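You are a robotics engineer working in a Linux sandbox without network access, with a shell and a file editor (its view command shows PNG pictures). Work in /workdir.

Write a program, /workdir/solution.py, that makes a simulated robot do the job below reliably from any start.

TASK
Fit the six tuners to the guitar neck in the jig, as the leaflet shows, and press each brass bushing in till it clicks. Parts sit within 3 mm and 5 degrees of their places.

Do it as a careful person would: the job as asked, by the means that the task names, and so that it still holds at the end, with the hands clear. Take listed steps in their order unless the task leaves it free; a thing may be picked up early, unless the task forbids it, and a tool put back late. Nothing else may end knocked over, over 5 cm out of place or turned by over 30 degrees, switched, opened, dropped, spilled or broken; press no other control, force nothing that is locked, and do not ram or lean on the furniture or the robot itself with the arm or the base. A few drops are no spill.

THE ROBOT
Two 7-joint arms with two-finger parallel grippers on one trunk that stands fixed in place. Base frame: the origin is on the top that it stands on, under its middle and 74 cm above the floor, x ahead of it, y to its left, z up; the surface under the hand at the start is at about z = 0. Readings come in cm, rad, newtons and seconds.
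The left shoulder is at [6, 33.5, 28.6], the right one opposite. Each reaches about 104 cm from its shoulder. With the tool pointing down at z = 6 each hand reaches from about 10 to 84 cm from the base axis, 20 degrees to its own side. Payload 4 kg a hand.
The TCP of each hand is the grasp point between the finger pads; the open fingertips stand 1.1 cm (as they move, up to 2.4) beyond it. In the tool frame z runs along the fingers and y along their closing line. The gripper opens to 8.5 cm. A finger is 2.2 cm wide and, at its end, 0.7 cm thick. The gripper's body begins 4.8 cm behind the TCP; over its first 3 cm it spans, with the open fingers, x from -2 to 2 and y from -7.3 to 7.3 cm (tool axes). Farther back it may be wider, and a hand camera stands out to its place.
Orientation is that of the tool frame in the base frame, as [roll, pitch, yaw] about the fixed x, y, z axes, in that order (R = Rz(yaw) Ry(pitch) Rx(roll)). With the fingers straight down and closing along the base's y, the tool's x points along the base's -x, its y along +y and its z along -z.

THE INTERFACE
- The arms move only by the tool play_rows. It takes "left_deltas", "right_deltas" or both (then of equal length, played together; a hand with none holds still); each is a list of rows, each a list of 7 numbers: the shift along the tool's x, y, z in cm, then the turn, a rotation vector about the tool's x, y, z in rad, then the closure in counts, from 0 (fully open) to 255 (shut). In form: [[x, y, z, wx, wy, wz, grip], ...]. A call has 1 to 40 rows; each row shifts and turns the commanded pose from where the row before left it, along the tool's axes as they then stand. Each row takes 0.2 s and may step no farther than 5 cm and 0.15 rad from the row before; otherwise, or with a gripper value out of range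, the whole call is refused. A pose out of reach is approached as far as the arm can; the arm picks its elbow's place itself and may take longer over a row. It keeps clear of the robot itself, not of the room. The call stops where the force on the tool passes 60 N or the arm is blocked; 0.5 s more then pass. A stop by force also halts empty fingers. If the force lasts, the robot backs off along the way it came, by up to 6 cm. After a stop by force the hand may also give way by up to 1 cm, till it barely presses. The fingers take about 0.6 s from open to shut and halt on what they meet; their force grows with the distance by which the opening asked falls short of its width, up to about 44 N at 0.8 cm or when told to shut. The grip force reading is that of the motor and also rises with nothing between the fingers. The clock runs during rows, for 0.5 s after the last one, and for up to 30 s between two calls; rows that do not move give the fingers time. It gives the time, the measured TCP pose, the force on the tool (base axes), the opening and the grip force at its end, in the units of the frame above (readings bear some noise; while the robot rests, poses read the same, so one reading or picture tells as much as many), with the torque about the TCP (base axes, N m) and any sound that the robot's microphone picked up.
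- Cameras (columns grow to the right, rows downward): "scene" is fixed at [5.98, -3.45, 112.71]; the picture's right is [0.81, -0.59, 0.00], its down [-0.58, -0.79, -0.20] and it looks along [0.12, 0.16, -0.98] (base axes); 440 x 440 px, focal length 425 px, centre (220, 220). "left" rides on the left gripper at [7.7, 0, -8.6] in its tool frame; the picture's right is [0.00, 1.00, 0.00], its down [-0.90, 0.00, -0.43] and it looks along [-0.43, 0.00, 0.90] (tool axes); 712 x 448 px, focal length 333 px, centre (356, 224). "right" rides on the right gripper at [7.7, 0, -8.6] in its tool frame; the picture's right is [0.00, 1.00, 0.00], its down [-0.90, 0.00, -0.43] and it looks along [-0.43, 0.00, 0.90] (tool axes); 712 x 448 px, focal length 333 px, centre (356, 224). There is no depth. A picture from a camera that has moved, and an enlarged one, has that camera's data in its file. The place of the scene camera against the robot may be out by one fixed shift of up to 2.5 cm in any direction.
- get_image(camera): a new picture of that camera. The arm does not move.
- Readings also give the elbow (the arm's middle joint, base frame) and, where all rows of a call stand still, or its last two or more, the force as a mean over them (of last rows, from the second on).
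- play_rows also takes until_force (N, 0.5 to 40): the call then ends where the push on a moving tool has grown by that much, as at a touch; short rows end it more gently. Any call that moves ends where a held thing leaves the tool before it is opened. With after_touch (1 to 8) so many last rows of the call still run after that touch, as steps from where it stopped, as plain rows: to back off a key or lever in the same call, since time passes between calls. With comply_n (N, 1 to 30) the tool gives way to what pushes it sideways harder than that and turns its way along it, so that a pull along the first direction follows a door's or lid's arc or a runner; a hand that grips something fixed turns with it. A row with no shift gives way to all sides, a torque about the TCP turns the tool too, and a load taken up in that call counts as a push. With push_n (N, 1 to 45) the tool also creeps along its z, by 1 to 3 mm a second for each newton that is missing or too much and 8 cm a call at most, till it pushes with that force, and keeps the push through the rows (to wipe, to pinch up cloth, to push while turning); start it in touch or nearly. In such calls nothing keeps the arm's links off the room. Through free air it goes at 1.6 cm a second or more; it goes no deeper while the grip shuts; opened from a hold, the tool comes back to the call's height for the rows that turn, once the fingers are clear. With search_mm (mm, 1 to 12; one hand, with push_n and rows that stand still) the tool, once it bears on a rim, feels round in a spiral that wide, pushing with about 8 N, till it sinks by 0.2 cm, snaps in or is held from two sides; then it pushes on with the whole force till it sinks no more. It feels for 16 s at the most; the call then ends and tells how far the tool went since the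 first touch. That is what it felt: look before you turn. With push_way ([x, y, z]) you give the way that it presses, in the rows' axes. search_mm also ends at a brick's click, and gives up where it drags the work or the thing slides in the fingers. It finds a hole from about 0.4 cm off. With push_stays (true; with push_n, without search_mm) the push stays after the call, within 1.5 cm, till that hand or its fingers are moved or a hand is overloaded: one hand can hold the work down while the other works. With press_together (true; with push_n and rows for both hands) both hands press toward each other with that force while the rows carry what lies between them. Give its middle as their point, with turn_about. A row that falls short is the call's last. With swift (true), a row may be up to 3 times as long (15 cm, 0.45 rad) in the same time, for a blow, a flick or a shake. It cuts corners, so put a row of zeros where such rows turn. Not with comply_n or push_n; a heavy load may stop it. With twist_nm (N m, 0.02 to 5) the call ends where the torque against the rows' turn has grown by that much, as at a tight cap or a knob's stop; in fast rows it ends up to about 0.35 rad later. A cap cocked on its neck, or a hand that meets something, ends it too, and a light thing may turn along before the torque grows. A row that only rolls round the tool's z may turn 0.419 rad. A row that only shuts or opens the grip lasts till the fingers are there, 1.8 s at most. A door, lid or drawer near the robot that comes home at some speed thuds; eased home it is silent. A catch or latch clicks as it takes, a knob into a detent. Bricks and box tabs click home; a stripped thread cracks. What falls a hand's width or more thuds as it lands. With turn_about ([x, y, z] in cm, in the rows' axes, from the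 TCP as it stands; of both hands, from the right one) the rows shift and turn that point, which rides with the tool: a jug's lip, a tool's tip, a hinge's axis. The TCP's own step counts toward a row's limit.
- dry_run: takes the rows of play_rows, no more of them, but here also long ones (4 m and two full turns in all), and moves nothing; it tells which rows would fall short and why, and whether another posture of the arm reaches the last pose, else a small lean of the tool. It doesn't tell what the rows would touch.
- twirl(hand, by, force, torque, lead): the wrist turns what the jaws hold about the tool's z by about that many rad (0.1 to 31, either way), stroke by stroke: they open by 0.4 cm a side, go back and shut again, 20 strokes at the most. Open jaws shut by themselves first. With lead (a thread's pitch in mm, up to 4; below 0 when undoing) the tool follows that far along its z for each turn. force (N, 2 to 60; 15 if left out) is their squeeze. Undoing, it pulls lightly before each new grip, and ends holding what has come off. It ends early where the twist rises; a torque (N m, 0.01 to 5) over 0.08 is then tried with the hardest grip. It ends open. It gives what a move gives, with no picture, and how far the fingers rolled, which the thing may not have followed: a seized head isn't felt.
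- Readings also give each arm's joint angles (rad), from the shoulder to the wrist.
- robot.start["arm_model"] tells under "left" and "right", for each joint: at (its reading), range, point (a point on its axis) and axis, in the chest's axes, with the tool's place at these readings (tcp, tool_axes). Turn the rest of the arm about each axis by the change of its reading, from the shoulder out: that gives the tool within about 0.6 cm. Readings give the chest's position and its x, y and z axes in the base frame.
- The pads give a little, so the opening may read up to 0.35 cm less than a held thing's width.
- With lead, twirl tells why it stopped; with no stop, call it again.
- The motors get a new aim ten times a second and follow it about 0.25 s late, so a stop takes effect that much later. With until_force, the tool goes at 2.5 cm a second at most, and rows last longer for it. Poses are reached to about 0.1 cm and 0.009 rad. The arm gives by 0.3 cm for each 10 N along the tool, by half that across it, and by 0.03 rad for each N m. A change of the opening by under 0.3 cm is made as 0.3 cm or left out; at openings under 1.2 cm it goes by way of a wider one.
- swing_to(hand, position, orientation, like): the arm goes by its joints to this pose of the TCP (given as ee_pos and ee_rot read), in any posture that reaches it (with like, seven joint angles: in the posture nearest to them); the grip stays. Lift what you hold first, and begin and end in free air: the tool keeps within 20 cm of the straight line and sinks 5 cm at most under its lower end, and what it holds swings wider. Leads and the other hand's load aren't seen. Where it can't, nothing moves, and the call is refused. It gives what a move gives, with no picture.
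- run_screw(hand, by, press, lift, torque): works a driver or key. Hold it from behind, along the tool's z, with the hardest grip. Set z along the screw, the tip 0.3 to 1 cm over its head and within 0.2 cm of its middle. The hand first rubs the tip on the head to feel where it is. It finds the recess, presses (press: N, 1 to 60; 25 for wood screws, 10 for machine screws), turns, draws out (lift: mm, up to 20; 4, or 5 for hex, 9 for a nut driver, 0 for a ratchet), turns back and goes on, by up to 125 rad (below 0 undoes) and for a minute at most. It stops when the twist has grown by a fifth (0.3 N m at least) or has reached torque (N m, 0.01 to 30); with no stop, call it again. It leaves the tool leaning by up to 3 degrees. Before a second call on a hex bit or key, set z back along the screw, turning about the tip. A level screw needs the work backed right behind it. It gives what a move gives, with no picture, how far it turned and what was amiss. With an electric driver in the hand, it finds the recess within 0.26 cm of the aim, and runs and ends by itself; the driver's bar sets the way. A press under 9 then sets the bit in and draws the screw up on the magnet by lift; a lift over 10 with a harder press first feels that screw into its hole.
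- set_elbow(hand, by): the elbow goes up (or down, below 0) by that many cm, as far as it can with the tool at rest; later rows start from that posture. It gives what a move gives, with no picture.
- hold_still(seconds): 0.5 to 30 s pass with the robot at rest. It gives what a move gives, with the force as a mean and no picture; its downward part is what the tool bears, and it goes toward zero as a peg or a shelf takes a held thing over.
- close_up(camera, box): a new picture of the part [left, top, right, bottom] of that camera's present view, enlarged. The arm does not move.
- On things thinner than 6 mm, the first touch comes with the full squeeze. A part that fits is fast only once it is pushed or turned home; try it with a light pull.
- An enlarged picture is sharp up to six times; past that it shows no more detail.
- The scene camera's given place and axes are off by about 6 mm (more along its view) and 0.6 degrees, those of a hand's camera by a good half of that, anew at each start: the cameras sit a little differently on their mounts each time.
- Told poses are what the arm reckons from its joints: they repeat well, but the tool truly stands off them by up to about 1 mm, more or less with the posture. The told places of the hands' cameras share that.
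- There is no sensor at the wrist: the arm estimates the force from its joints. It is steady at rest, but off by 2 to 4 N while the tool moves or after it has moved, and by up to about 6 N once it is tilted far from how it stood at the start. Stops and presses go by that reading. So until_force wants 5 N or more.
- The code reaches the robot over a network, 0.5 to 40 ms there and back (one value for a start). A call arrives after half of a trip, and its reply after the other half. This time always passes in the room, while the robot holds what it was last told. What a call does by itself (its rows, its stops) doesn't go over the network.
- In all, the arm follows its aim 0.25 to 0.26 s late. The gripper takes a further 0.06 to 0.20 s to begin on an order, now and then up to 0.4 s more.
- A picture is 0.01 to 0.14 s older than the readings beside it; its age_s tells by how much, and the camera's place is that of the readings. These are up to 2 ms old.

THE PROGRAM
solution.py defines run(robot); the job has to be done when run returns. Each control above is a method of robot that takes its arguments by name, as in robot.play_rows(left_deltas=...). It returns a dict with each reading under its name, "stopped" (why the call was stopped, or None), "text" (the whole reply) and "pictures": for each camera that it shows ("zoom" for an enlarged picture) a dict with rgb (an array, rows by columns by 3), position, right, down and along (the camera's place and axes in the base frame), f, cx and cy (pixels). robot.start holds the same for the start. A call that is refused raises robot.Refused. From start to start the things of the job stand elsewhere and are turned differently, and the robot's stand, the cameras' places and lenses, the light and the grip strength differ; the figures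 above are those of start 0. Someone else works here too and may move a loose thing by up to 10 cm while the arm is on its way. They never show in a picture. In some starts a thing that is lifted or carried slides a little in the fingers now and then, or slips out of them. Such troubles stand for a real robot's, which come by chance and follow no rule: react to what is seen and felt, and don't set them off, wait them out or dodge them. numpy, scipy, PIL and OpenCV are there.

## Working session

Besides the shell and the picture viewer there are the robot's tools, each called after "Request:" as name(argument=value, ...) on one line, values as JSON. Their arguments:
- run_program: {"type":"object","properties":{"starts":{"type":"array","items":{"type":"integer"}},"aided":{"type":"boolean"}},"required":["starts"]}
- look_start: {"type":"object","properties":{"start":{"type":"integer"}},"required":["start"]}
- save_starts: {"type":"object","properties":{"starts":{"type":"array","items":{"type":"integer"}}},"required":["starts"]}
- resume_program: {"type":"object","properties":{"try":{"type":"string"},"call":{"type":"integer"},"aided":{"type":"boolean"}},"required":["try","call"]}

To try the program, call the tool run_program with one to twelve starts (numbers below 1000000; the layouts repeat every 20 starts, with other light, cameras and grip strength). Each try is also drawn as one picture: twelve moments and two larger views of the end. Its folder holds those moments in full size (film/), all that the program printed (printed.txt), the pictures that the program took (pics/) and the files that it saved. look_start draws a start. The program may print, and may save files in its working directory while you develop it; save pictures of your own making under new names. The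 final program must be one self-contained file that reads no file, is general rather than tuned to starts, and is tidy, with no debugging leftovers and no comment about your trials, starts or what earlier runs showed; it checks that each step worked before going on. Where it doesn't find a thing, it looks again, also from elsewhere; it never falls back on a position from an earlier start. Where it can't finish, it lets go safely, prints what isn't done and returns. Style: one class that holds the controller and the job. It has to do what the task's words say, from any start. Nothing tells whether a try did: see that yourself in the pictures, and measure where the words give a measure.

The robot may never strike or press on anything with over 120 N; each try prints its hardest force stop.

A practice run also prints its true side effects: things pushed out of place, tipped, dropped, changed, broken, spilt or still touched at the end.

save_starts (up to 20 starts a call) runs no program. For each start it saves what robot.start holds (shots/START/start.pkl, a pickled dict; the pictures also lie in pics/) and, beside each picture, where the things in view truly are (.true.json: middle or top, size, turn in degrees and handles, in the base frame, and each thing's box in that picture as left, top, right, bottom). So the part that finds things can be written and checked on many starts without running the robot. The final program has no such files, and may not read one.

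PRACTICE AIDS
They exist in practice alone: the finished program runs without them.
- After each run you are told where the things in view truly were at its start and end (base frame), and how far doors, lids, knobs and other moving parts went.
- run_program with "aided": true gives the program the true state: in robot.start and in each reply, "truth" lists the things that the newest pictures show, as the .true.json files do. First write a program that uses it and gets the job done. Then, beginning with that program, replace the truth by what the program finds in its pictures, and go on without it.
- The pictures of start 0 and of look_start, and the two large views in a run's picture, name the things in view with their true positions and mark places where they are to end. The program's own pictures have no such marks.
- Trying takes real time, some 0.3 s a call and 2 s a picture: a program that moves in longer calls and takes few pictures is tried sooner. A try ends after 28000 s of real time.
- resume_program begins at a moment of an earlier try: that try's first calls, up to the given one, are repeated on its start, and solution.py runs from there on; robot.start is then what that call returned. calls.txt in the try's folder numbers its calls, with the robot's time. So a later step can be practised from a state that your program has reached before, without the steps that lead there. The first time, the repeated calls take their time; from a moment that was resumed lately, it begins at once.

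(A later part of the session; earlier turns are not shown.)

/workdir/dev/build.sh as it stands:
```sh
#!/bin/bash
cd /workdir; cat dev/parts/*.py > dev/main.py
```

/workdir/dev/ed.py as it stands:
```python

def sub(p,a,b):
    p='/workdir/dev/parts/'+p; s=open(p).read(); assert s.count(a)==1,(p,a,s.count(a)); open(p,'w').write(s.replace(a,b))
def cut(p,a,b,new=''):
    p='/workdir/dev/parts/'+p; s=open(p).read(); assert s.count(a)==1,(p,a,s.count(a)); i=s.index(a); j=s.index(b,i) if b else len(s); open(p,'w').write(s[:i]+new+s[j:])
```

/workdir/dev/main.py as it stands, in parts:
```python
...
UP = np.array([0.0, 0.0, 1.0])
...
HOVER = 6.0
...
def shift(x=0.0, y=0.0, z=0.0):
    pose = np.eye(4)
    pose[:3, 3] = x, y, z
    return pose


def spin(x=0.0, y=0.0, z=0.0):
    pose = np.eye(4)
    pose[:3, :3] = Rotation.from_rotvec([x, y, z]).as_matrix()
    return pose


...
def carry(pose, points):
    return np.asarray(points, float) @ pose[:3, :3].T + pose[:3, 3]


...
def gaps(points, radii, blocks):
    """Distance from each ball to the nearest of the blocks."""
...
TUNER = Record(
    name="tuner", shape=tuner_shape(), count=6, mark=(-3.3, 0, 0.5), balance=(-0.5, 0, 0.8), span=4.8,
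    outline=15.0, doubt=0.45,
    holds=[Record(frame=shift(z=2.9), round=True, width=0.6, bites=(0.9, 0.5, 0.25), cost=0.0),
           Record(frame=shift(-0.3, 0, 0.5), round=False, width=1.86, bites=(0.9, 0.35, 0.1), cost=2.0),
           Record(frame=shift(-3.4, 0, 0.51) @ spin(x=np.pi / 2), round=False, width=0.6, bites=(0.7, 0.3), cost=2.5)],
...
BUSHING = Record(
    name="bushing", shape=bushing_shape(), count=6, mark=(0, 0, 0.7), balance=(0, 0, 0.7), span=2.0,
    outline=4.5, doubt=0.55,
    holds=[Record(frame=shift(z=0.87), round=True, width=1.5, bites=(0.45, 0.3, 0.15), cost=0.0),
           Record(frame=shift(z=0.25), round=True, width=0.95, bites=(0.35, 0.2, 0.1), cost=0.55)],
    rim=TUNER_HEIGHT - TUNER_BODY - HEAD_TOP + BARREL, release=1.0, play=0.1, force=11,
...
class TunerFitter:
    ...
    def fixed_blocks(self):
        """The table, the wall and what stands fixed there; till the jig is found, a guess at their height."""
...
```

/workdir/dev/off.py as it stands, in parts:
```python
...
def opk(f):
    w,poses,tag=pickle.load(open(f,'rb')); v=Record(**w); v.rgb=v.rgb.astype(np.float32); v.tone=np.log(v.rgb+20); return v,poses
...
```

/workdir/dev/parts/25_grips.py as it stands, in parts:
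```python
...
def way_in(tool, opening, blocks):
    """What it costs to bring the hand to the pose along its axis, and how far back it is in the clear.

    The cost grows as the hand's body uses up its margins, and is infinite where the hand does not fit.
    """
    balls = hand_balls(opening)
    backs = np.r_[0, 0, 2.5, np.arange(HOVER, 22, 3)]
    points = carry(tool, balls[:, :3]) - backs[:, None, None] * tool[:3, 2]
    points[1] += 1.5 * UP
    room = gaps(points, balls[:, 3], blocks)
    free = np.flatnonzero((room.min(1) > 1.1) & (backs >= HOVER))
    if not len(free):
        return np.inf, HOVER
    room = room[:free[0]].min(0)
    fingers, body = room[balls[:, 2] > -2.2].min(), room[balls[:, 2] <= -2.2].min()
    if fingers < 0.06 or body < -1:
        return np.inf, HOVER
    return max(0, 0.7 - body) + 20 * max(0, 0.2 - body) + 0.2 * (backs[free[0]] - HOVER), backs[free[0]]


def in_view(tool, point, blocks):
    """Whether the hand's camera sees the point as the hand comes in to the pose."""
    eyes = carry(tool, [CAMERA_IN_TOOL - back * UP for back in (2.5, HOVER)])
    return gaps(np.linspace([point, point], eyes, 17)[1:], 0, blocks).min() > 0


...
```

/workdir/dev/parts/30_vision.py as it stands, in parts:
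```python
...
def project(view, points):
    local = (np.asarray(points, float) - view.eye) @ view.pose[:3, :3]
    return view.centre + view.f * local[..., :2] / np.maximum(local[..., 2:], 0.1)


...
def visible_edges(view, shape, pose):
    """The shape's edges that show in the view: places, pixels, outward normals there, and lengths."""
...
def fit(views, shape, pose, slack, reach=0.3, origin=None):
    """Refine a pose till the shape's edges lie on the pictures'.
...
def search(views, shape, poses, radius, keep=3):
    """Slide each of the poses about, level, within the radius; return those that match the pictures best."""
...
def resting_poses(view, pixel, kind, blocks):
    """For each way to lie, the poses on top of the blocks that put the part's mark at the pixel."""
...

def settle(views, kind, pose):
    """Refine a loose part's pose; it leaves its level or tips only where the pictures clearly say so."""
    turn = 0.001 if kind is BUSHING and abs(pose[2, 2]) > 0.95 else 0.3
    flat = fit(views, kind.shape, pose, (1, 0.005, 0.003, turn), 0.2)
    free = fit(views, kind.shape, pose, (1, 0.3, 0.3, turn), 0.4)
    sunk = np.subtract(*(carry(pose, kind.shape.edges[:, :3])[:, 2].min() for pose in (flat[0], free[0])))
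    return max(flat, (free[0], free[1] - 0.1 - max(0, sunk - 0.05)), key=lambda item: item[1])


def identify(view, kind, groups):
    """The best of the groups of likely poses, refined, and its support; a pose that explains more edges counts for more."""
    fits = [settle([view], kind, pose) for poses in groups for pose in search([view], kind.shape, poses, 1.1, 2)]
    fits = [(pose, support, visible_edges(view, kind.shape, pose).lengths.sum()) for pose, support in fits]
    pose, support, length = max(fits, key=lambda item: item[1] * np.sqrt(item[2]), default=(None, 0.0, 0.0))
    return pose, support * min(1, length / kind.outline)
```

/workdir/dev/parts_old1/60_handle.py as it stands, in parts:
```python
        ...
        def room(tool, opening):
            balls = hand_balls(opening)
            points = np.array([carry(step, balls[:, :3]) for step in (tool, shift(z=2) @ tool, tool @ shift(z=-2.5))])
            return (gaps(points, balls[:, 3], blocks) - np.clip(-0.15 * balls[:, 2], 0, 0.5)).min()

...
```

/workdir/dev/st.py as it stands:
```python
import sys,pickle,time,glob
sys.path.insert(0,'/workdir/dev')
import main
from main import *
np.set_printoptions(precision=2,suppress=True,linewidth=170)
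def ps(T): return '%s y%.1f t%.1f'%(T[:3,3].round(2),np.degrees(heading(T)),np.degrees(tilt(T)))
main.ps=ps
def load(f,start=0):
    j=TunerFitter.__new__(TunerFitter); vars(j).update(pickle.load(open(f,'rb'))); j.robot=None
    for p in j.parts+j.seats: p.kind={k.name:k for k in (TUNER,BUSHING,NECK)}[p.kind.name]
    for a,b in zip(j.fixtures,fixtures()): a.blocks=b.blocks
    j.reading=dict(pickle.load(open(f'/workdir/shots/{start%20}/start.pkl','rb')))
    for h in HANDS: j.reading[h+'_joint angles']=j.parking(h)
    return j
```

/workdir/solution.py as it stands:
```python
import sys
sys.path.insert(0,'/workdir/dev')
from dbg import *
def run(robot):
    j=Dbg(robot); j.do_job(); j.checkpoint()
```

View /tmp/a.png

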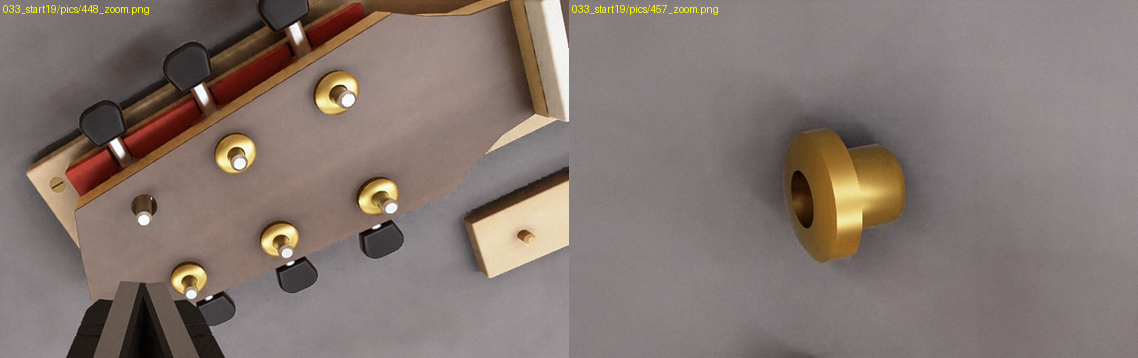

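```bash
cd /workdir; cat > /tmp/e.py <<'E'
from ed import *
cut('25_grips.py','    room = room[:free[0]].min(0)','def in_view','''    room, tips = room[:free[0]].min(0), balls[:, 2] > -2.2
    body = room[~tips].min()
    if room[tips].min() < 0.06 or body < -1:
        return np.inf, HOVER
    beside = gaps(points[0, tips] + 0.3 * UP, balls[tips, 3], blocks).min()
    cost = 3 * max(0, 0.33 - beside) + max(0, 0.7 - body) + 20 * max(0, 0.2 - body)
    return cost + 0.2 * (backs[free[0]] - HOVER), backs[free[0]]


''')
sub('25_grips.py','The cost grows as the hand\'s body uses up its margins','The cost grows as the hand uses up its margins')
cut('30_vision.py','def settle(',None,'''def settle(views, kind, pose):
    """Refine a loose part's pose; it leaves its level or tips only where the pictures clearly say so."""
    turn = 0.001 if kind is BUSHING and abs(pose[2, 2]) > 0.95 else 0.3
    flat = fit(views, kind.shape, pose, (1, 0.005, 0.003, turn), 0.2)
    free = fit(views, kind.shape, pose, (1, 0.3, 0.3, turn), 0.4)
    return max(flat, (free[0], free[1] - 0.1 - max(0, -0.05 - lowest(kind, free[0]))), key=lambda item: item[1])


def lowest(kind, pose):
    return carry(pose, kind.shape.edges[:, :3])[:, 2].min()


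def leaning_poses(view, kind, pose):
    """Poses tipped this way and that from the given one, no lower than it, and in the same place in the picture."""
    centre = carry(pose, kind.shape.centre)
    rise = (view.eye - centre) / (view.eye - centre)[2]
    for angle, way, turn in product((0.3, 0.6), np.arange(8) * np.pi / 4, (0, 0.25, -0.25) if kind is TUNER else (0,)):
        tipped = shift(*centre) @ spin(angle * np.cos(way), angle * np.sin(way)) @ spin(z=turn) @ shift(*-centre) @ pose
        yield shift(*rise * max(0, lowest(kind, pose) - lowest(kind, tipped))) @ tipped


def identify(view, kind, groups):
    """The best of the groups of likely poses, refined, and its support; a pose that explains more edges counts for more.

    Where none of them fits well, the part may be leaning on something.
    """
    def ranked(groups, keep):
        fits = [settle([view], kind, pose) for poses in groups for pose in search([view], kind.shape, poses, 1.1, keep)]
        return [(pose, support, visible_edges(view, kind.shape, pose).lengths.sum()) for pose, support in fits]

    def merit(item):
        return item[1] * np.sqrt(item[2])

    fits = sorted(ranked(groups, 2), key=merit)
    if fits and 0.27 < fits[-1][1] < 0.66:
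        leaning = ranked([list(leaning_poses(view, kind, pose)) for pose, _, _ in fits[-3:]], 3)
        fits += [(pose, support - 0.07, length) for pose, support, length in leaning]
    pose, support, length = max(fits, key=merit, default=(None, 0.0, 0.0))
    return pose, support * min(1, length / kind.outline)


''')
E
dev/pd /tmp/e.py; sh dev/build.sh
cat > /tmp/a.py <<'E'
from st import *
from off import opk
import re
for d,st,ns in (('033_start17',17,(97,98,120,121,122,123)),('032_start4',4,(164,167,177,44)),('032_start3',3,(167,130,47,48,49))):
    j=load(sorted(glob.glob(f'/workdir/runs/{d}/*.state'))[0],st)
    for n in ns:
        v,p=opk(f'/workdir/runs/{d}/o{n:03d}.pk'); kind=TUNER if st in(3,5) else BUSHING
        px=project(v,carry(p[0],kind.mark))
        t=time.time(); pose,s=identify(v,kind,list(resting_poses(v,px,kind,j.fixed_blocks()))); print(d,n,ps(p[0]),'->',ps(pose),pose[:3,2],carry(pose,kind.shape.centre),round(s,2),round(time.time()-t,1))
E
dev/pd /tmp/a.py; grep -A4 " 123 exam" runs/033_start17/log.txt; grep " 12[45] " runs/033_start17/log.txt
```

```text
033_start17 97 [ 29.55 -40.4    1.1 ] y-0.0 t180.0 -> [ 30.04 -40.39   1.25] y0.3 t145.6 [-0.565 -0.002 -0.825] [ 29.729 -40.392   0.797] 0.56 0.8
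033_start17 98 [ 30.22 -40.07   0.45] y-65.0 t67.1 -> [ 30.22 -40.07   0.45] y-65.0 t67.1 [-0.835 -0.389  0.39 ] [ 29.758 -40.28    0.664] 0.57 0.8
033_start17 120 [ 29.55 -40.38   1.1 ] y-0.0 t180.0 -> [ 30.09 -40.38   1.24] y0.4 t138.6 [-0.661  0.001 -0.75 ] [ 29.731 -40.375   0.824] 0.62 0.7
033_start17 121 [ 30.22 -40.07   0.45] y-64.9 t67.1 -> [ 30.24 -40.08   0.56] y-60.6 t73.8 [-0.873 -0.399  0.279] [ 29.757 -40.298   0.711] 0.57 0.7
033_start17 122 [ 29.57 -40.38  -0.  ] y-0.0 t0.0 -> [ 30.04 -40.38   1.25] y-0.3 t145.6 [-0.565  0.003 -0.825] [ 29.725 -40.383   0.798] 0.56 0.7
033_start17 123 [ 28.88 -40.36   0.45] y86.3 t67.0 -> [ 28.88 -40.36   0.45] y86.4 t67.0 [ 0.919 -0.058  0.391] [ 29.382 -40.389   0.665] 0.81 0.4
032_start4 164 [32.83 -6.85  6.25] y174.7 t67.0 -> [25.46 -4.53  0.93] y1.9 t101.5 [-0.011 -0.98  -0.199] [25.451 -5.069  0.823] 0.45 0.9
032_start4 167 [32.15 -5.53  6.55] y1.6 t90.0 -> [22.86 -6.38  0.75] y3.4 t90.0 [ 0.06  -0.998  0.   ] [22.895 -6.93   0.75 ] 0.51 0.8
032_start4 177 [32.08  4.89  1.09] y-0.3 t154.8 -> [32.13  4.52  1.1 ] y-0.0 t180.0 [ 0.  0. -1.] [32.126  4.518  0.55 ] 0.37 1.0
032_start4 44 [47.37 25.62 -0.  ] y0.2 t0.0 -> [47.02 25.62  1.1 ] y0.0 t180.0 [ 0.  0. -1.] [47.021 25.624  0.55 ] 0.3 0.7
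032_start3 167 [ 0.6  -2.86  0.94] y178.4 t89.9 -> [ 1.35 -1.92 -0.  ] y-178.6 t0.1 [-0.     0.002  1.   ] [ 2.9   -1.876  1.9  ] 0.38 3.2
032_start3 130 [ 0.73 -2.81  0.94] y178.6 t89.9 -> [ 1.35 -1.86  0.  ] y-178.3 t0.1 [0.    0.002 1.   ] [ 2.901 -1.808  1.9  ] 0.39 3.7
032_start3 47 [35.83  3.13  1.2 ] y-46.5 t0.0 -> [35.9   3.05 -0.  ] y-47.5 t0.1 [0.001 0.    1.   ] [34.853  4.189  1.9  ] 0.19 2.0
032_start3 48 [30.23  8.03  2.16] y63.0 t90.0 -> [33.2   6.06 -0.  ] y-47.5 t0.0 [0. 0. 1.] [32.158  7.208  1.9  ] 0.17 1.9
032_start3 49 [33.84  5.35  0.  ] y130.8 t0.0 -> [33.85  5.34  0.  ] y130.8 t0.0 [0. 0. 1.] [34.865  4.169  1.9  ] 0.19 1.7
  123 examine [ 28.88 -40.36   0.45] y86.3 t67.0 0.81
Setback: the bushing lies otherwise than was thought.
     at 1054.9
  state t1056 t 1056.8
plan bushing [ 28.88 -40.36   0.45] y5.6 t67.0 right 3.46 [-1.62  0.1   2.48] y176.3 t54.0 tight 0.0 6.0 t 1057
  124 examine [ 28.87 -40.37   0.45] y6.9 t67.0 0.81
  125 near [ 28.86 -40.38   0.45] y5.4 t67.0 0.71
```

```bash
cd /workdir; ls dev dev/parts; wc -l dev/parts/*.py; cat dev/final.py
```

```text
dev:
__pycache__
base.py
build.sh
chain.py
dbg.py
ed.py
final.py
fit_tuner.py
fit_tuner2.py
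fitnest.py
kin.py
main.py
off.py
parts
parts_old1
parts_old2
parts_old3
pd
sheet.py
st.py
sumlog.py
sv.py
t1.py
t2.py
t3.py
t4.py
t5.py
t6.py
t7.py
t8.py
vis.py
w_survey.py
wrap_full.py

dev/parts:
10_head.py
20_shapes.py
25_grips.py
30_vision.py
35_class.py
40_motion.py
50_look.py
60_handle.py
65_neck.py
70_job.py
  260 dev/parts/10_head.py
  175 dev/parts/20_shapes.py
   79 dev/parts/25_grips.py
  321 dev/parts/30_vision.py
   18 dev/parts/35_class.py
  243 dev/parts/40_motion.py
  200 dev/parts/50_look.py
  294 dev/parts/60_handle.py
  132 dev/parts/65_neck.py
   81 dev/parts/70_job.py
 1803 total
"""Build the standalone solution.py from dev/parts."""
import glob,re,sys
out=[]
for f in sorted(glob.glob('/workdir/dev/parts/*.py')):
    for l in open(f).read().split('\n')[:-1]:
        m=re.match(r'(\s*).*#D ?(.*)$',l)
        if m:
            if m[2]: out.append(m[1]+m[2])
        else: out.append(l)
s='\n'.join(out)+'\n'
assert not re.search(r'\bps\(|self\.note\(|checkpoint',s)
compile(s,'s','exec')
open(sys.argv[1] if len(sys.argv)>1 else '/workdir/solution.py','w').write(s)
print(len(out),'lines; longest',max(map(len,out)))
```

```bash
cd /workdir; sh dev/build.sh; python3 dev/final.py; sed -n 1,520p solution.py
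```

```text
1776 lines; longest 133
"""Fit six tuners to a guitar neck in its jig and press the six bushings home.

Lengths are in cm, angles in rad, poses are 4 x 4 matrices in the base frame.
The jig and the neck share one frame: its origin lies under the middle pair of
posts, x runs toward the tip of the head and z is up.  A tuner's origin is under
its post, with the knob toward -x; a bushing's is at the end of its barrel.
"""
import re
from contextlib import suppress
from itertools import product
from types import SimpleNamespace as Record

import cv2
import numpy as np
from scipy.ndimage import gaussian_filter1d
from scipy.optimize import least_squares
from scipy.spatial import ConvexHull
from scipy.spatial.transform import Rotation

HANDS = ("left", "right")
OTHER = {"left": "right", "right": "left"}
UP = np.array([0.0, 0.0, 1.0])
FULL_OPENING = 8.52
CAMERA_IN_TOOL = np.array([7.7, 0.0, -8.6])
CAMERA_PITCH = 0.4445
HOVER = 6.0
FACING, ANY_WAY = (np.pi, 2.85, -2.85), (0, 0.3, -0.3, np.pi, 2.8, -2.8)
OUTLOOKS = ((16, -10, -0.35, FACING), (-14, -10, 0, ANY_WAY), (16, 32, -0.35, FACING), (-14, 32, 0, ANY_WAY))
PROBES = ((0, 0, 0), (0, 0, 0), (1, 0, 0), (-1, 0, 0), (0, 1, 0), (0, -1, 0), (0, 0, 1), (0, 0, -1), (2, 0, 0),
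          (-2, 0, 0), (1, 1, 0), (1, -1, 0), (-1, 1, 0), (-1, -1, 0), (0, 2, 0), (0, -2, 0), (3, 0, 0), (-3, 0, 0))

POSTS = ((-4.0, 2.22), (0.0, 2.02), (4.0, 1.82))
NEST_FLOOR, NEST_TOP, POCKET_MIDDLE = 2.0, 2.6, -0.025
TUNER_BODY, TUNER_HEIGHT = 1.1, 3.8
NECK_SEAT = NEST_FLOOR + TUNER_BODY
HEAD_TOP, BOARD_TOP = 1.4, 2.6
NUT, HEEL, SCALE_LENGTH = -10.5, -57.6, 64.8
NECK_BALANCE = -27.0
BARREL, BUSHING_HEIGHT = 0.7, 1.1
STEEPEST = 1.08


class Setback(Exception):
    """A step did not work out; the caller may look again and retry."""


# ---------------------------------------------------------------- geometry

def shift(x=0.0, y=0.0, z=0.0):
    pose = np.eye(4)
    pose[:3, 3] = x, y, z
    return pose


def spin(x=0.0, y=0.0, z=0.0):
    pose = np.eye(4)
    pose[:3, :3] = Rotation.from_rotvec([x, y, z]).as_matrix()
    return pose


def inverse(pose):
    return np.linalg.inv(pose)


def carry(pose, points):
    return np.asarray(points, float) @ pose[:3, :3].T + pose[:3, 3]


def unit(vectors):
    return vectors / np.maximum(np.linalg.norm(vectors, axis=-1, keepdims=True), 1e-9)


def heading(pose):
    return np.arctan2(pose[1, 0], pose[0, 0])


def tilt(pose):
    return np.arccos(np.clip(pose[2, 2], -1, 1))


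def wrap(angle):
    return (angle + np.pi) % (2 * np.pi) - np.pi


def turn_between(first, second):
    """Rotation vector from the first pose to the second, in the first one's axes."""
    return Rotation.from_matrix(first[:3, :3].T @ second[:3, :3]).as_rotvec()


def distance(first, second):
    return np.linalg.norm(first[:3, 3] - second[:3, 3])


def levelled(pose, z=0.0):
    return shift(*pose[:2, 3], z) @ spin(z=heading(pose))


def rolled_like(pose, model):
    """The pose turned about its own z so as to be as like the model as can be."""
    m = inverse(pose) @ model
    return pose @ spin(z=np.arctan2(m[1, 0] - m[0, 1], m[0, 0] + m[1, 1]))


def pointing_down(yaw, lean=0.0):
    """Tool orientation; at yaw 0 the camera is on the -x side, and a lean raises it."""
    return spin(z=yaw) @ spin(y=np.pi + lean)


def camera_over(target, reach, yaw, slant=0.0):
    """Tool pose whose camera looks at the target from that far, slanted off the vertical."""
    return (shift(*target) @ pointing_down(yaw, -slant) @ shift(z=-reach)
            @ spin(y=CAMERA_PITCH) @ shift(*-CAMERA_IN_TOOL))


def fingertip(opening):
    """How far the fingertips stand beyond the TCP."""
    return 2.41 - 5.7 + np.sqrt(5.7 ** 2 - (opening / 2 - 0.61) ** 2)


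def block(pose, low, high, radius=0.0):
    """An obstacle: a box between two corners in the given frame, grown by a radius."""
    low, high = np.array(low, float), np.array(high, float)
    return pose @ shift(*(low + high) / 2), (high - low) / 2, radius


def boxes(*corners):
    return [block(np.eye(4), low, high) for low, high in corners]


def placed(pose, blocks, margin=0.0):
    return [(pose @ middle, half, radius + margin) for middle, half, radius in blocks]


def capsule(first, second, radius):
    along = np.array(second, float) - first
    pose = shift(*first) @ spin(z=np.arctan2(along[1], along[0])) @ spin(y=np.arccos(unit(along)[2]))
    return block(pose, (0, 0, 0), (0, 0, np.linalg.norm(along)), radius)


def gaps(points, radii, blocks):
    """Distance from each ball to the nearest of the blocks."""
    flat = points.reshape(-1, 3)
    nearest = np.full(len(flat), 99.0)
    for pose, half, radius in blocks:
        out = np.abs((flat - pose[:3, 3]) @ pose[:3, :3]) - half
        away = np.sqrt((np.maximum(out, 0) ** 2).sum(1)) + np.minimum(out.max(1), 0)
        nearest = np.minimum(nearest, away - radius)
    return nearest.reshape(points.shape[:-1]) - radii


def nearby(blocks, point, radius):
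    return [item for item in blocks if gaps(point[None], radius, [item])[0] < 0]


def hand_balls(opening):
    """The hand as balls (x, y, z, radius) in the tool frame, margins included."""
    tip, half = fingertip(opening), opening / 2
    balls = [(0, 0, -z, 4.6) for z in (12, 15, 18, 21)] + [(0, 0, -z, 5.2) for z in (25, 28)]
    balls += [(-4.2, 0, -9.3, 2.2), (-4.2, 0, -11, 2.2), (8.1, 0, -9.9, 2.5), (5.3, 0, -11.6, 1.6)]
    balls += [(5.8, y, -15.1, 2.7) for y in (-3, 0, 3)]
    for side in (-1, 1):
        balls += [(x, side * (half + 0.35), tip - 0.35, 0.35) for x in (-0.75, 0, 0.75)]
        balls += [(x, side * (half + 0.35), tip - 0.1, 0.1) for x in (-1.0, 1.0)]
        balls += [(x, side * (half + 0.65), tip - z, 0.75) for x in (-0.5, 0.5) for z in (1.25, 2.2, 3.2)]
        lower = np.array([0, side * (half + 2.3), tip - 5.2, 1.7])
        upper = np.array([0, side * (5.3 + 0.08 * opening), -6.7 - 0.2 * opening, 1.7])
        balls += [(0, side * (half + 0.9), tip - 4.8, 1.7), lower, (lower + upper) / 2, upper]
        balls += [(0, side * 1.8, -7.3, 2.7)]
    return np.array(balls, float)


# -------------------------------------------------------------- kinematics

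def read_arm(start, hand):
    model = start["arm_model"][hand]
    chest = shift(*start["chest position"])
    chest[:3, :3] = np.array(start["chest axes"]).T
    tool = shift(*model["tcp"])
    tool[:3, :3] = Rotation.from_matrix(np.array(model["tool_axes"]).T).as_matrix()
    arm = Record(at=np.array(model["at"]), limits=np.array(model["range"]), tool=chest @ tool,
                 points=carry(chest, model["point"]), axes=unit(np.array(model["axis"]) @ chest[:3, :3].T))
    arm.upright, arm.joints, arm.signs = (item[0] for item in forward(arm, np.zeros((1, 7))))
    return arm


def forward(arm, postures):
    """Tool poses, joint places and joint axes for rows of joint angles."""
    pose = np.tile(np.eye(4), (len(postures), 1, 1))
    points, axes = [], []
    for angles, point, axis in zip((postures - arm.at).T, arm.points, arm.axes):
        points.append(pose[:, :3, :3] @ point + pose[:, :3, 3])
        axes.append(pose[:, :3, :3] @ axis)
        step = np.tile(np.eye(4), (len(postures), 1, 1))
        step[:, :3, :3] = Rotation.from_rotvec(angles[:, None] * axis).as_matrix()
        step[:, :3, 3] = point - step[:, :3, :3] @ point
        pose = pose @ step
    return pose @ arm.tool, np.stack(points, 1), np.stack(axes, 1)


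def follow(arm, postures, goal, rounds=4):
    """Change the postures as little as possible to bring the tool to the goal; keep those that get there."""
    for _ in range(rounds):
        poses, points, axes = forward(arm, postures)
        jacobian = np.concatenate([np.cross(axes, poses[:, None, :3, 3] - points) / 100, axes], 2)
        turn = Rotation.from_matrix(goal[:3, :3] @ poses[:, :3, :3].transpose(0, 2, 1)).as_rotvec()
        error = np.concatenate([(goal[:3, 3] - poses[:, :3, 3]) / 100, turn], 1)[..., None]
        gram = jacobian.transpose(0, 2, 1) @ jacobian + 2e-5 * np.eye(6)
        postures = postures + (jacobian @ np.linalg.solve(gram, error))[..., 0]
    miss = np.linalg.norm(forward(arm, postures)[0][:, :3, 3] - goal[:3, 3], axis=1)
    inside = (postures > arm.limits[:, 0] + 0.04) & (postures < arm.limits[:, 1] - 0.04)
    return postures, inside.all(1) & (miss < 0.1)


def postures_for(arm, goal):
    """Joint angles that reach the goal, over a range of elbow places."""
    shoulder = arm.joints[1]
    upper, fore, hand = np.diff([*arm.joints[1::2, 2], arm.upright[2, 3]])
    line = carry(goal, (0, 0, -hand)) - shoulder
    span = np.linalg.norm(line)
    if not 20 < span < upper + fore - 1:
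        return np.zeros((0, 7))
    line /= span
    bend = np.arccos((span ** 2 - upper ** 2 - fore ** 2) / (2 * upper * fore))
    rise = np.arccos((upper ** 2 + span ** 2 - fore ** 2) / (2 * upper * span))
    above = unit(UP - line[2] * line)
    swivel = np.radians([1, -12, 12, -25, 25, -40, 40, -55, 55])[:, None]
    out = np.cos(swivel) * above + np.sin(swivel) * np.cross(line, above)
    along, hinge = np.cos(rise) * line + np.sin(rise) * out, np.cross(out, line)
    elbow = Rotation.from_matrix(np.stack([np.cross(hinge, along), hinge, along], 2))
    wrist = (elbow * Rotation.from_euler("y", bend)).inv() * Rotation.from_matrix(goal[:3, :3] @ arm.upright[:3, :3].T)
    seeds = np.column_stack([ball_angles(elbow), np.full(len(swivel), bend), ball_angles(wrist)])
    for first in (0, 4):
        flipped = seeds.copy()
        flipped[:, first:first + 3] = flipped[:, first:first + 3] * (1, -1, 1) + (np.pi, 0, np.pi)
        seeds = np.vstack([seeds, flipped])
    seeds[:, ::2] *= np.sign(arm.signs[::2, 2])
    seeds = wrap(seeds)
    seeds = seeds[(np.abs(seeds[:, 2]) < 1.7) & (np.abs(seeds[:, 4]) < 2.0)]
    if not len(seeds):
        return seeds
    postures, good = follow(arm, seeds, goal)
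    return postures[good]


def ball_angles(rotations):
    """Angles about z, y and z that make up the rotations."""
    m = rotations.as_matrix()
    return np.column_stack([np.arctan2(m[:, 1, 2], m[:, 0, 2]), np.arccos(np.clip(m[:, 2, 2], -1, 1)),
                            np.arctan2(m[:, 2, 1], -m[:, 2, 0])])


def strain(postures):
    """How awkward postures are: twisted, near a joint's end or near a singularity."""
    q = np.abs(postures)
    return (q[..., 2] ** 2 + 0.5 * q[..., 4] ** 2 + 0.5 * (postures[..., 5] < 0)
            + 4 * np.maximum(0, q[..., 6] - 2.6) + 5 * np.maximum(0, q[..., 3] - 2.35)
            + 4 * np.maximum(0, 0.3 - q[..., 5]) + 3 * np.maximum(0, 0.6 - q[..., 3])
            + 3 * np.maximum(0, q[..., 5] - 1.8))


# ------------------------------------------------------------------ shapes

def edge_rows(first, second, one_face, other_face, sharp, step):
    """Points along an edge: place, direction, its two faces' normals, sharpness and length.

    An edge shows only on the outline (sharpness 0), with its first face (1) or with either (2).
    """
    length = np.linalg.norm(second - first)
    count = int(length / step) + 1
    places = first + np.outer((np.arange(count) + 0.5) / count, second - first)
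    rest = np.r_[(second - first) / length, one_face, other_face, sharp, length / count]
    return np.hstack([places, np.tile(rest, (count, 1))])


def solid(corners, step=0.15, creases=False):
    """Edges and bounding planes of a convex body."""
    hull = ConvexHull(corners)
    rows = []
    for face, (vertices, neighbours) in enumerate(zip(hull.simplices, hull.neighbors)):
        for k, other in enumerate(neighbours):
            normals = hull.equations[[face, other], :3]
            if face < other and normals[0] @ normals[1] < 0.9999:
                sharp = 2 * (creases and np.abs(normals[:, 2]).max() > 0.999)
                rows.append(edge_rows(*hull.points[np.delete(vertices, k)], *normals, sharp, step))
    return np.vstack(rows), np.unique(hull.equations.round(5), axis=0)


def contour(points, z, step=0.15, face=1, sharp=True):
    """Edges along a level line; the material lies to its left, under (or, face -1, over) it."""
    points = np.column_stack([points, np.full(len(points), z)])
    return np.vstack([edge_rows(a, b, face * UP, unit(np.cross(b - a, UP)), sharp, step)
                      for a, b in zip(points, points[1:])]), None


def circle(radius, x=0.0, y=0.0, sides=24):
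    angles = np.linspace(0, 2 * np.pi, sides + 1)
    return np.column_stack([x + radius * np.cos(angles), y + radius * np.sin(angles)])


def lathe(*rings):
    return np.vstack([np.column_stack([circle(radius)[1:], np.full(24, z)]) for radius, z in rings])


def slab(half_outline, bottom, top, bevel):
    """Corners of a bevelled plate that is symmetric about its x axis."""
    outline = np.vstack([half_outline, np.array(half_outline) * (1, -1)])
    middle = (outline.min(0) + outline.max(0)) / 2
    inner = middle + (outline - middle) * (1 - 2 * bevel / np.ptp(outline, axis=0))
    levels = ((inner, bottom), (outline, bottom + bevel), (outline, top - bevel), (inner, top))
    return np.vstack([np.column_stack([ring, np.full(len(ring), z)]) for ring, z in levels])


def box_corners(low, high):
    return np.array([np.where(pick, high, low) for pick in np.ndindex(2, 2, 2)], float)


def make_shape(pieces, red=False):
    edges = np.vstack([rows for rows, _ in pieces])
    owner = np.concatenate([np.full(len(rows), k) for k, (rows, _) in enumerate(pieces)])
    return Record(edges=edges, owner=owner, red=red, solids=[planes for _, planes in pieces],
                  centre=(edges[:, :3].min(0) + edges[:, :3].max(0)) / 2)


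def tuner_shape():
    body = [(-1.28, 0.81), (-1.245, 0.895), (-1.16, 0.93), (0.33, 0.93), (0.58, 0.88), (0.8, 0.74), (0.94, 0.52), (0.99, 0.27)]
    knob = [(-2.55, 0.61), (-2.62, 0.69), (-3.4, 0.89), (-3.65, 0.88), (-3.88, 0.76), (-4.03, 0.56), (-4.09, 0.31)]
    shaft = carry(shift(z=0.52) @ spin(y=np.pi / 2), lathe((0.3, -2.6), (0.3, -1.2)))
    post, planes = solid(lathe((0.3, 1.5), (0.3, 3.67), (0.2, TUNER_HEIGHT)), creases=True)
    return make_shape([solid(slab(body, 0, 1.0, 0), creases=True), solid(slab(knob, 0.21, 0.81, 0.06)), solid(shaft),
                       solid(lathe((0.46, 0.9), (0.46, 1.41), (0.3, 1.61))), (post[post[:, 2] > 1.51], planes)])


def bushing_shape():
    return make_shape([solid(lathe((0.41, 0), (0.47, 0.08), (0.47, BARREL + 0.1))),
                       solid(lathe((0.75, BARREL), (0.75, 1.02), (0.6, 1.08), (0.33, BUSHING_HEIGHT))),
                       contour(circle(0.32)[::-1], BUSHING_HEIGHT + 0.01), contour(circle(0.32)[::-1], -0.01, face=-1),
                       contour(circle(0.45), -0.01, face=-1)])


def nest_shape():
    lines = [[(6.5, -3.9), (6.5, 3.9)], [(-6.5, 3.9), (-6.5, -3.9)]]
    half = [[(b, 4.2), (a, 4.2)] for a, b in ((-6.2, -4.7), (-3.3, -0.7), (0.7, 3.3), (4.7, 6.2))]
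    for x, y in POSTS:
        half += [[(x + 1.01, y + 0.9), (x + 1.01, y - 0.5)], [(x + 0.6, y - 1.01), (x - 0.6, y - 1.01)],
                 [(x - 1.01, y - 0.5), (x - 1.01, y + 0.9)]]
    lines += half + [np.array(line)[::-1] * (1, -1) for line in half]
    return make_shape([contour(line, z, 0.2, face, False) for line in lines
                       for z, face in ((NEST_TOP, 1), (NEST_FLOOR, -1))], red=True)


def head_pieces():
    rim = [(-8.8, -2.45), (-7.7, -3.0), (-6.7, -3.7), (6.5, -3.08), (8.15, 0.8), (7.0, 3.05), (-6.7, 3.7), (-7.7, 3.0), (-8.8, 2.45)]
    return [contour(rim, HEAD_TOP, 0.3)] + [contour(circle(0.5, x, side * y)[::-1], HEAD_TOP)
                                            for x, y in POSTS for side in (-1, 1)]


def neck_half_width(x):
    return np.interp(x, (HEEL, NUT), (2.8, 2.15))


def inlay_dots():
    frets = NUT - SCALE_LENGTH * (1 - 2 ** (-np.arange(22) / 12))
    places = [(3, 0), (5, 0), (7, 0), (9, 0), (12, -1), (12, 1), (15, 0), (17, 0), (19, 0)]
    return np.array([((frets[k - 1] + frets[k]) / 2, y, BOARD_TOP) for k, y in places])


def neck_shape():
    board = [(x, side * neck_half_width(x)) for x, side in ((NUT, 1), (HEEL, 1), (HEEL, -1), (NUT, -1))]
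    return make_shape(head_pieces() + [contour(board, BOARD_TOP, 0.6)]
                      + [contour(circle(0.3, x, y, 12), BOARD_TOP) for x, y, _ in DOTS])


def plate_shape(first, last, half_width, z):
    return make_shape([contour([(last, -half_width), (last, half_width), (first, half_width),
                                (first, -half_width), (last, -half_width)], z, 0.6)])


def fixtures():
    """What stands round the jig: shape, blocks, and where to begin looking for it, in the bench's frame."""
    lean = spin(y=0.52)
    panel, shelf = ((0, -21, 0), (0.3, 21, 31)), ((0, -19, 0), (19.2, 19, 18))
    shelf_shape = make_shape([solid(box_corners(*shelf), 1.0, creases=True)])
    pins = [((x - 0.25, -0.25, 0), (x + 0.25, 0.25, 1.5)) for x in np.linspace(-11.25, 11.25, 6)]
    return [
        Record(shape=make_shape([solid(carry(lean, box_corners(*panel)), 1.0)]), pose=shift(24, 7), leeway=9.0, margin=9.0,
               turns=np.radians(np.arange(-8, 9, 2)),
               blocks=[block(lean, *panel)] + boxes(((8, -21, 0), (19.5, 21, 13)), ((15, -21, 0), (19.5, 21, 26)))),
        Record(shape=shelf_shape, pose=shift(23.5, 55), leeway=3.0, margin=3.0, turns=[0], blocks=boxes(shelf)),
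        Record(shape=shelf_shape, pose=shift(23.5, -41), leeway=3.0, margin=3.0, turns=[0],
               blocks=boxes(shelf, ((1.5, -10, 0), (19.2, 12, 24)))),
        Record(shape=plate_shape(-13.5, 13.5, 1.8, 0.8), pose=shift(-10, 3) @ spin(z=np.pi / 2), leeway=2.5, margin=0.0,
               turns=[0], blocks=boxes(((-13.5, -1.8, 0), (13.5, 1.8, 0.8)), *pins))]


DOTS = inlay_dots()
NEST_CORNERS = np.array([(x, y, NEST_TOP) for x in (-6.5, 6.5) for y in (-4.2, 4.2)])
NEST_SHAPE, JIG_SHAPE = nest_shape(), plate_shape(HEEL, 7.5, 4.7, 1.2)
HEAD_SHAPE = make_shape(head_pieces())
JIG_BLOCKS = boxes(((HEEL, -4.7, 0), (7.5, 4.7, 1.2)), ((-6.5, -4.2, 0), (6.5, 4.2, NEST_TOP)),
                   ((-56.1, -4, 0), (-51.1, 4, NECK_SEAT)), ((-54, -3.7, 0), (-53.2, 3.7, 4.7)))
TABLE = boxes(((-200, -200, -50), (200, 200, 0)))

# outline, doubt: how much of its edges must be in sight, and the share of them that must show.
# holds: where the jaws close (along the frame's y, or any way round its z), and how far their tips may reach past it.
# rests: the ways a part can lie, each with the number of headings to try; from one with none it topples upright.
# rim, release: heights over its seat where a part first meets it, and to which it is lowered.
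# play, force: how far off its seat it still goes in, and the push (N) at which it counts as stuck.
TUNER = Record(
    name="tuner", shape=tuner_shape(), count=6, mark=(-3.3, 0, 0.5), balance=(-0.5, 0, 0.8), span=4.8,
    outline=15.0, doubt=0.45,
    holds=[Record(frame=shift(z=2.9), round=True, width=0.6, bites=(0.9, 0.5, 0.25), cost=0.0),
           Record(frame=shift(-0.3, 0, 0.5), round=False, width=1.86, bites=(0.9, 0.35, 0.1), cost=2.0),
           Record(frame=shift(-3.4, 0, 0.51) @ spin(x=np.pi / 2), round=False, width=0.6, bites=(0.7, 0.3), cost=2.5)],
    rim=NEST_TOP - NEST_FLOOR, release=-0.3, play=0.07, force=6,
    rests=[(np.eye(4), 36), (shift(z=0.94) @ spin(x=np.pi / 2), 36), (shift(z=0.94) @ spin(x=-np.pi / 2), 36),
           (shift(z=0.96) @ spin(y=np.pi / 2), 24), (shift(z=3.12) @ spin(y=-0.66) @ spin(x=np.pi), 24),
           (shift(z=3.45) @ spin(y=-1.05), 0)],
    blocks=boxes(((-4.1, -0.95, 0), (1, 0.95, TUNER_BODY)), ((-0.3, -0.3, 0), (0.3, 0.3, TUNER_HEIGHT))),
    balls=np.array([(x, y, 0.5, 0.55) for x in (-3.6, -2.4, -0.9, 0.5) for y in (-0.45, 0.45)] + [(0, 0, 3.3, 0.5)]))
BUSHING = Record(
    name="bushing", shape=bushing_shape(), count=6, mark=(0, 0, 0.7), balance=(0, 0, 0.7), span=2.0,
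    outline=4.5, doubt=0.55,
    holds=[Record(frame=shift(z=0.87), round=True, width=1.5, bites=(0.45, 0.3, 0.15), cost=0.0),
           Record(frame=shift(z=0.25), round=True, width=0.95, bites=(0.35, 0.2, 0.1), cost=0.55)],
    rim=TUNER_HEIGHT - TUNER_BODY - HEAD_TOP + BARREL, release=1.0, play=0.1, force=11,
    rests=[(np.eye(4), 1), (shift(z=0.45) @ spin(x=1.17), 18), (shift(z=0.75) @ spin(x=np.pi / 2), 18),
           (shift(z=BUSHING_HEIGHT) @ spin(x=np.pi), 1)],
    blocks=boxes(((-0.7, -0.7, 0), (0.7, 0.7, BUSHING_HEIGHT))), balls=np.array([(0, 0, 0.7, 0.75)]))
NECK = Record(
    name="neck", shape=neck_shape(), count=1,
    blocks=boxes(((-9, -3.7, 0), (8.1, 3.7, HEAD_TOP)), ((-33, -2.45, 0), (-9, 2.45, 2.7)), ((HEEL, -2.8, 0), (-33, 2.8, 2.7))),
    balls=np.array([(x, y, 1.4, 1.6) for x in np.linspace(HEEL + 1.3, 6.8, 22)
                    for y in ((-1.5, 1.5) if x < NUT else (-2.4, 0, 2.4))]))


def grips_for(part):
    """Ways to hold a tuner or bushing as it lies, the best first.

    The jaws close level.  Each way has tool poses in the part's frame, from a deep and
    central hold to one by the fingertips' corner.  A bushing is round, so it may be put
    down with whatever roll suits the grip.
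    """
    solids = [planes for planes in part.kind.shape.solids if planes is not None]
    grips = []
    for hold in part.kind.holds:
        up, tip = (part.pose @ hold.frame)[2, :3], fingertip(hold.width)
        standing = hold.round and abs(up[2]) > 0.95
        if standing:
            yaws = np.radians(np.arange(-180, 180, 15))
        elif hold.round:
            yaws = wrap(np.arctan2(up[1], up[0]) + np.array([0, np.pi]))
        else:
            yaws = (0, np.pi) if abs(up[1]) < 0.45 else ()
        pads = [(x, side * (hold.width / 2 + 0.09), tip - back)
                for x in np.linspace(-1.1, 1.1, 9) for side in (-1, 1) for back in np.arange(0, 3.7, 0.3)]
        for yaw, lean in product(yaws, np.radians(np.arange(-180, 180, 6))):
            turned = hold.frame @ pointing_down(yaw, lean)
            if slant(part.pose @ turned) < STEEPEST:
                poses = [turned @ shift(aside, 0, bite - tip) for aside in (0, 0.35, -0.35, 0.6, -0.6) for bite in hold.bites]
                hidden = 0.4 * min(yaw ** 2, 3) if part.kind is TUNER else 0
                roll = spin(z=np.copysign(np.pi / 2, lean) - yaw) if part.kind is BUSHING else np.eye(4)
                grips.append(Record(poses=poses, pads=pads, solids=solids, width=hold.width, roll=roll,
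                                    cost=slant_cost(part.pose @ turned) + hidden + hold.cost))
    return sorted(grips, key=lambda grip: grip.cost)


def pads_free(grip, pose):
    """Whether the pads meet the part only where it has the grip's width."""
    points = carry(pose, grip.pads)
    return all((points @ planes[:, :3].T + planes[:, 3]).max(1).min() > 0.07 for planes in grip.solids)


def slant(tool):
    return np.pi - tilt(tool)


def slant_cost(tool):
    return 1.25 * slant(tool) ** 2 + 0.3 * slant(tool)


def way_in(tool, opening, blocks):
    """What it costs to bring the hand to the pose along its axis, and how far back it is in the clear.

    The cost grows as the hand uses up its margins, and is infinite where the hand does not fit.
    """
    balls = hand_balls(opening)
    backs = np.r_[0, 0, 2.5, np.arange(HOVER, 22, 3)]
    points = carry(tool, balls[:, :3]) - backs[:, None, None] * tool[:3, 2]
    points[1] += 1.5 * UP
    room = gaps(points, balls[:, 3], blocks)
    free = np.flatnonzero((room.min(1) > 1.1) & (backs >= HOVER))
    if not len(free):
        return np.inf, HOVER
    room, tips = room[:free[0]].min(0), balls[:, 2] > -2.2
    body = room[~tips].min()
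    if room[tips].min() < 0.06 or body < -1:
        return np.inf, HOVER
    beside = gaps(points[0, tips] + 0.3 * UP, balls[tips, 3], blocks).min()
    cost = 3 * max(0, 0.33 - beside) + max(0, 0.7 - body) + 20 * max(0, 0.2 - body)
    return cost + 0.2 * (backs[free[0]] - HOVER), backs[free[0]]


def in_view(tool, point, blocks):
    """Whether the hand's camera sees the point as the hand comes in to the pose."""
    eyes = carry(tool, [CAMERA_IN_TOOL - back * UP for back in (2.5, HOVER)])
    return gaps(np.linspace([point, point], eyes, 17)[1:], 0, blocks).min() > 0


def drop_height(tool, width):
    """How far the tool has to stay above the pose to keep its fingertips off the table."""
    corners = [(x, 0, fingertip(width)) for x in (-1.1, 1.1)]
    return max(0.0, 0.1 - carry(tool, corners)[:, 2].min())


# ------------------------------------------------------------------ vision

def aim(view, mount):
    """Set the view's camera pose from the told one and the correction of its mount."""
    view.pose = view.told @ shift(*mount[:3]) @ spin(*mount[3:])
    view.eye = view.pose[:3, 3]
```

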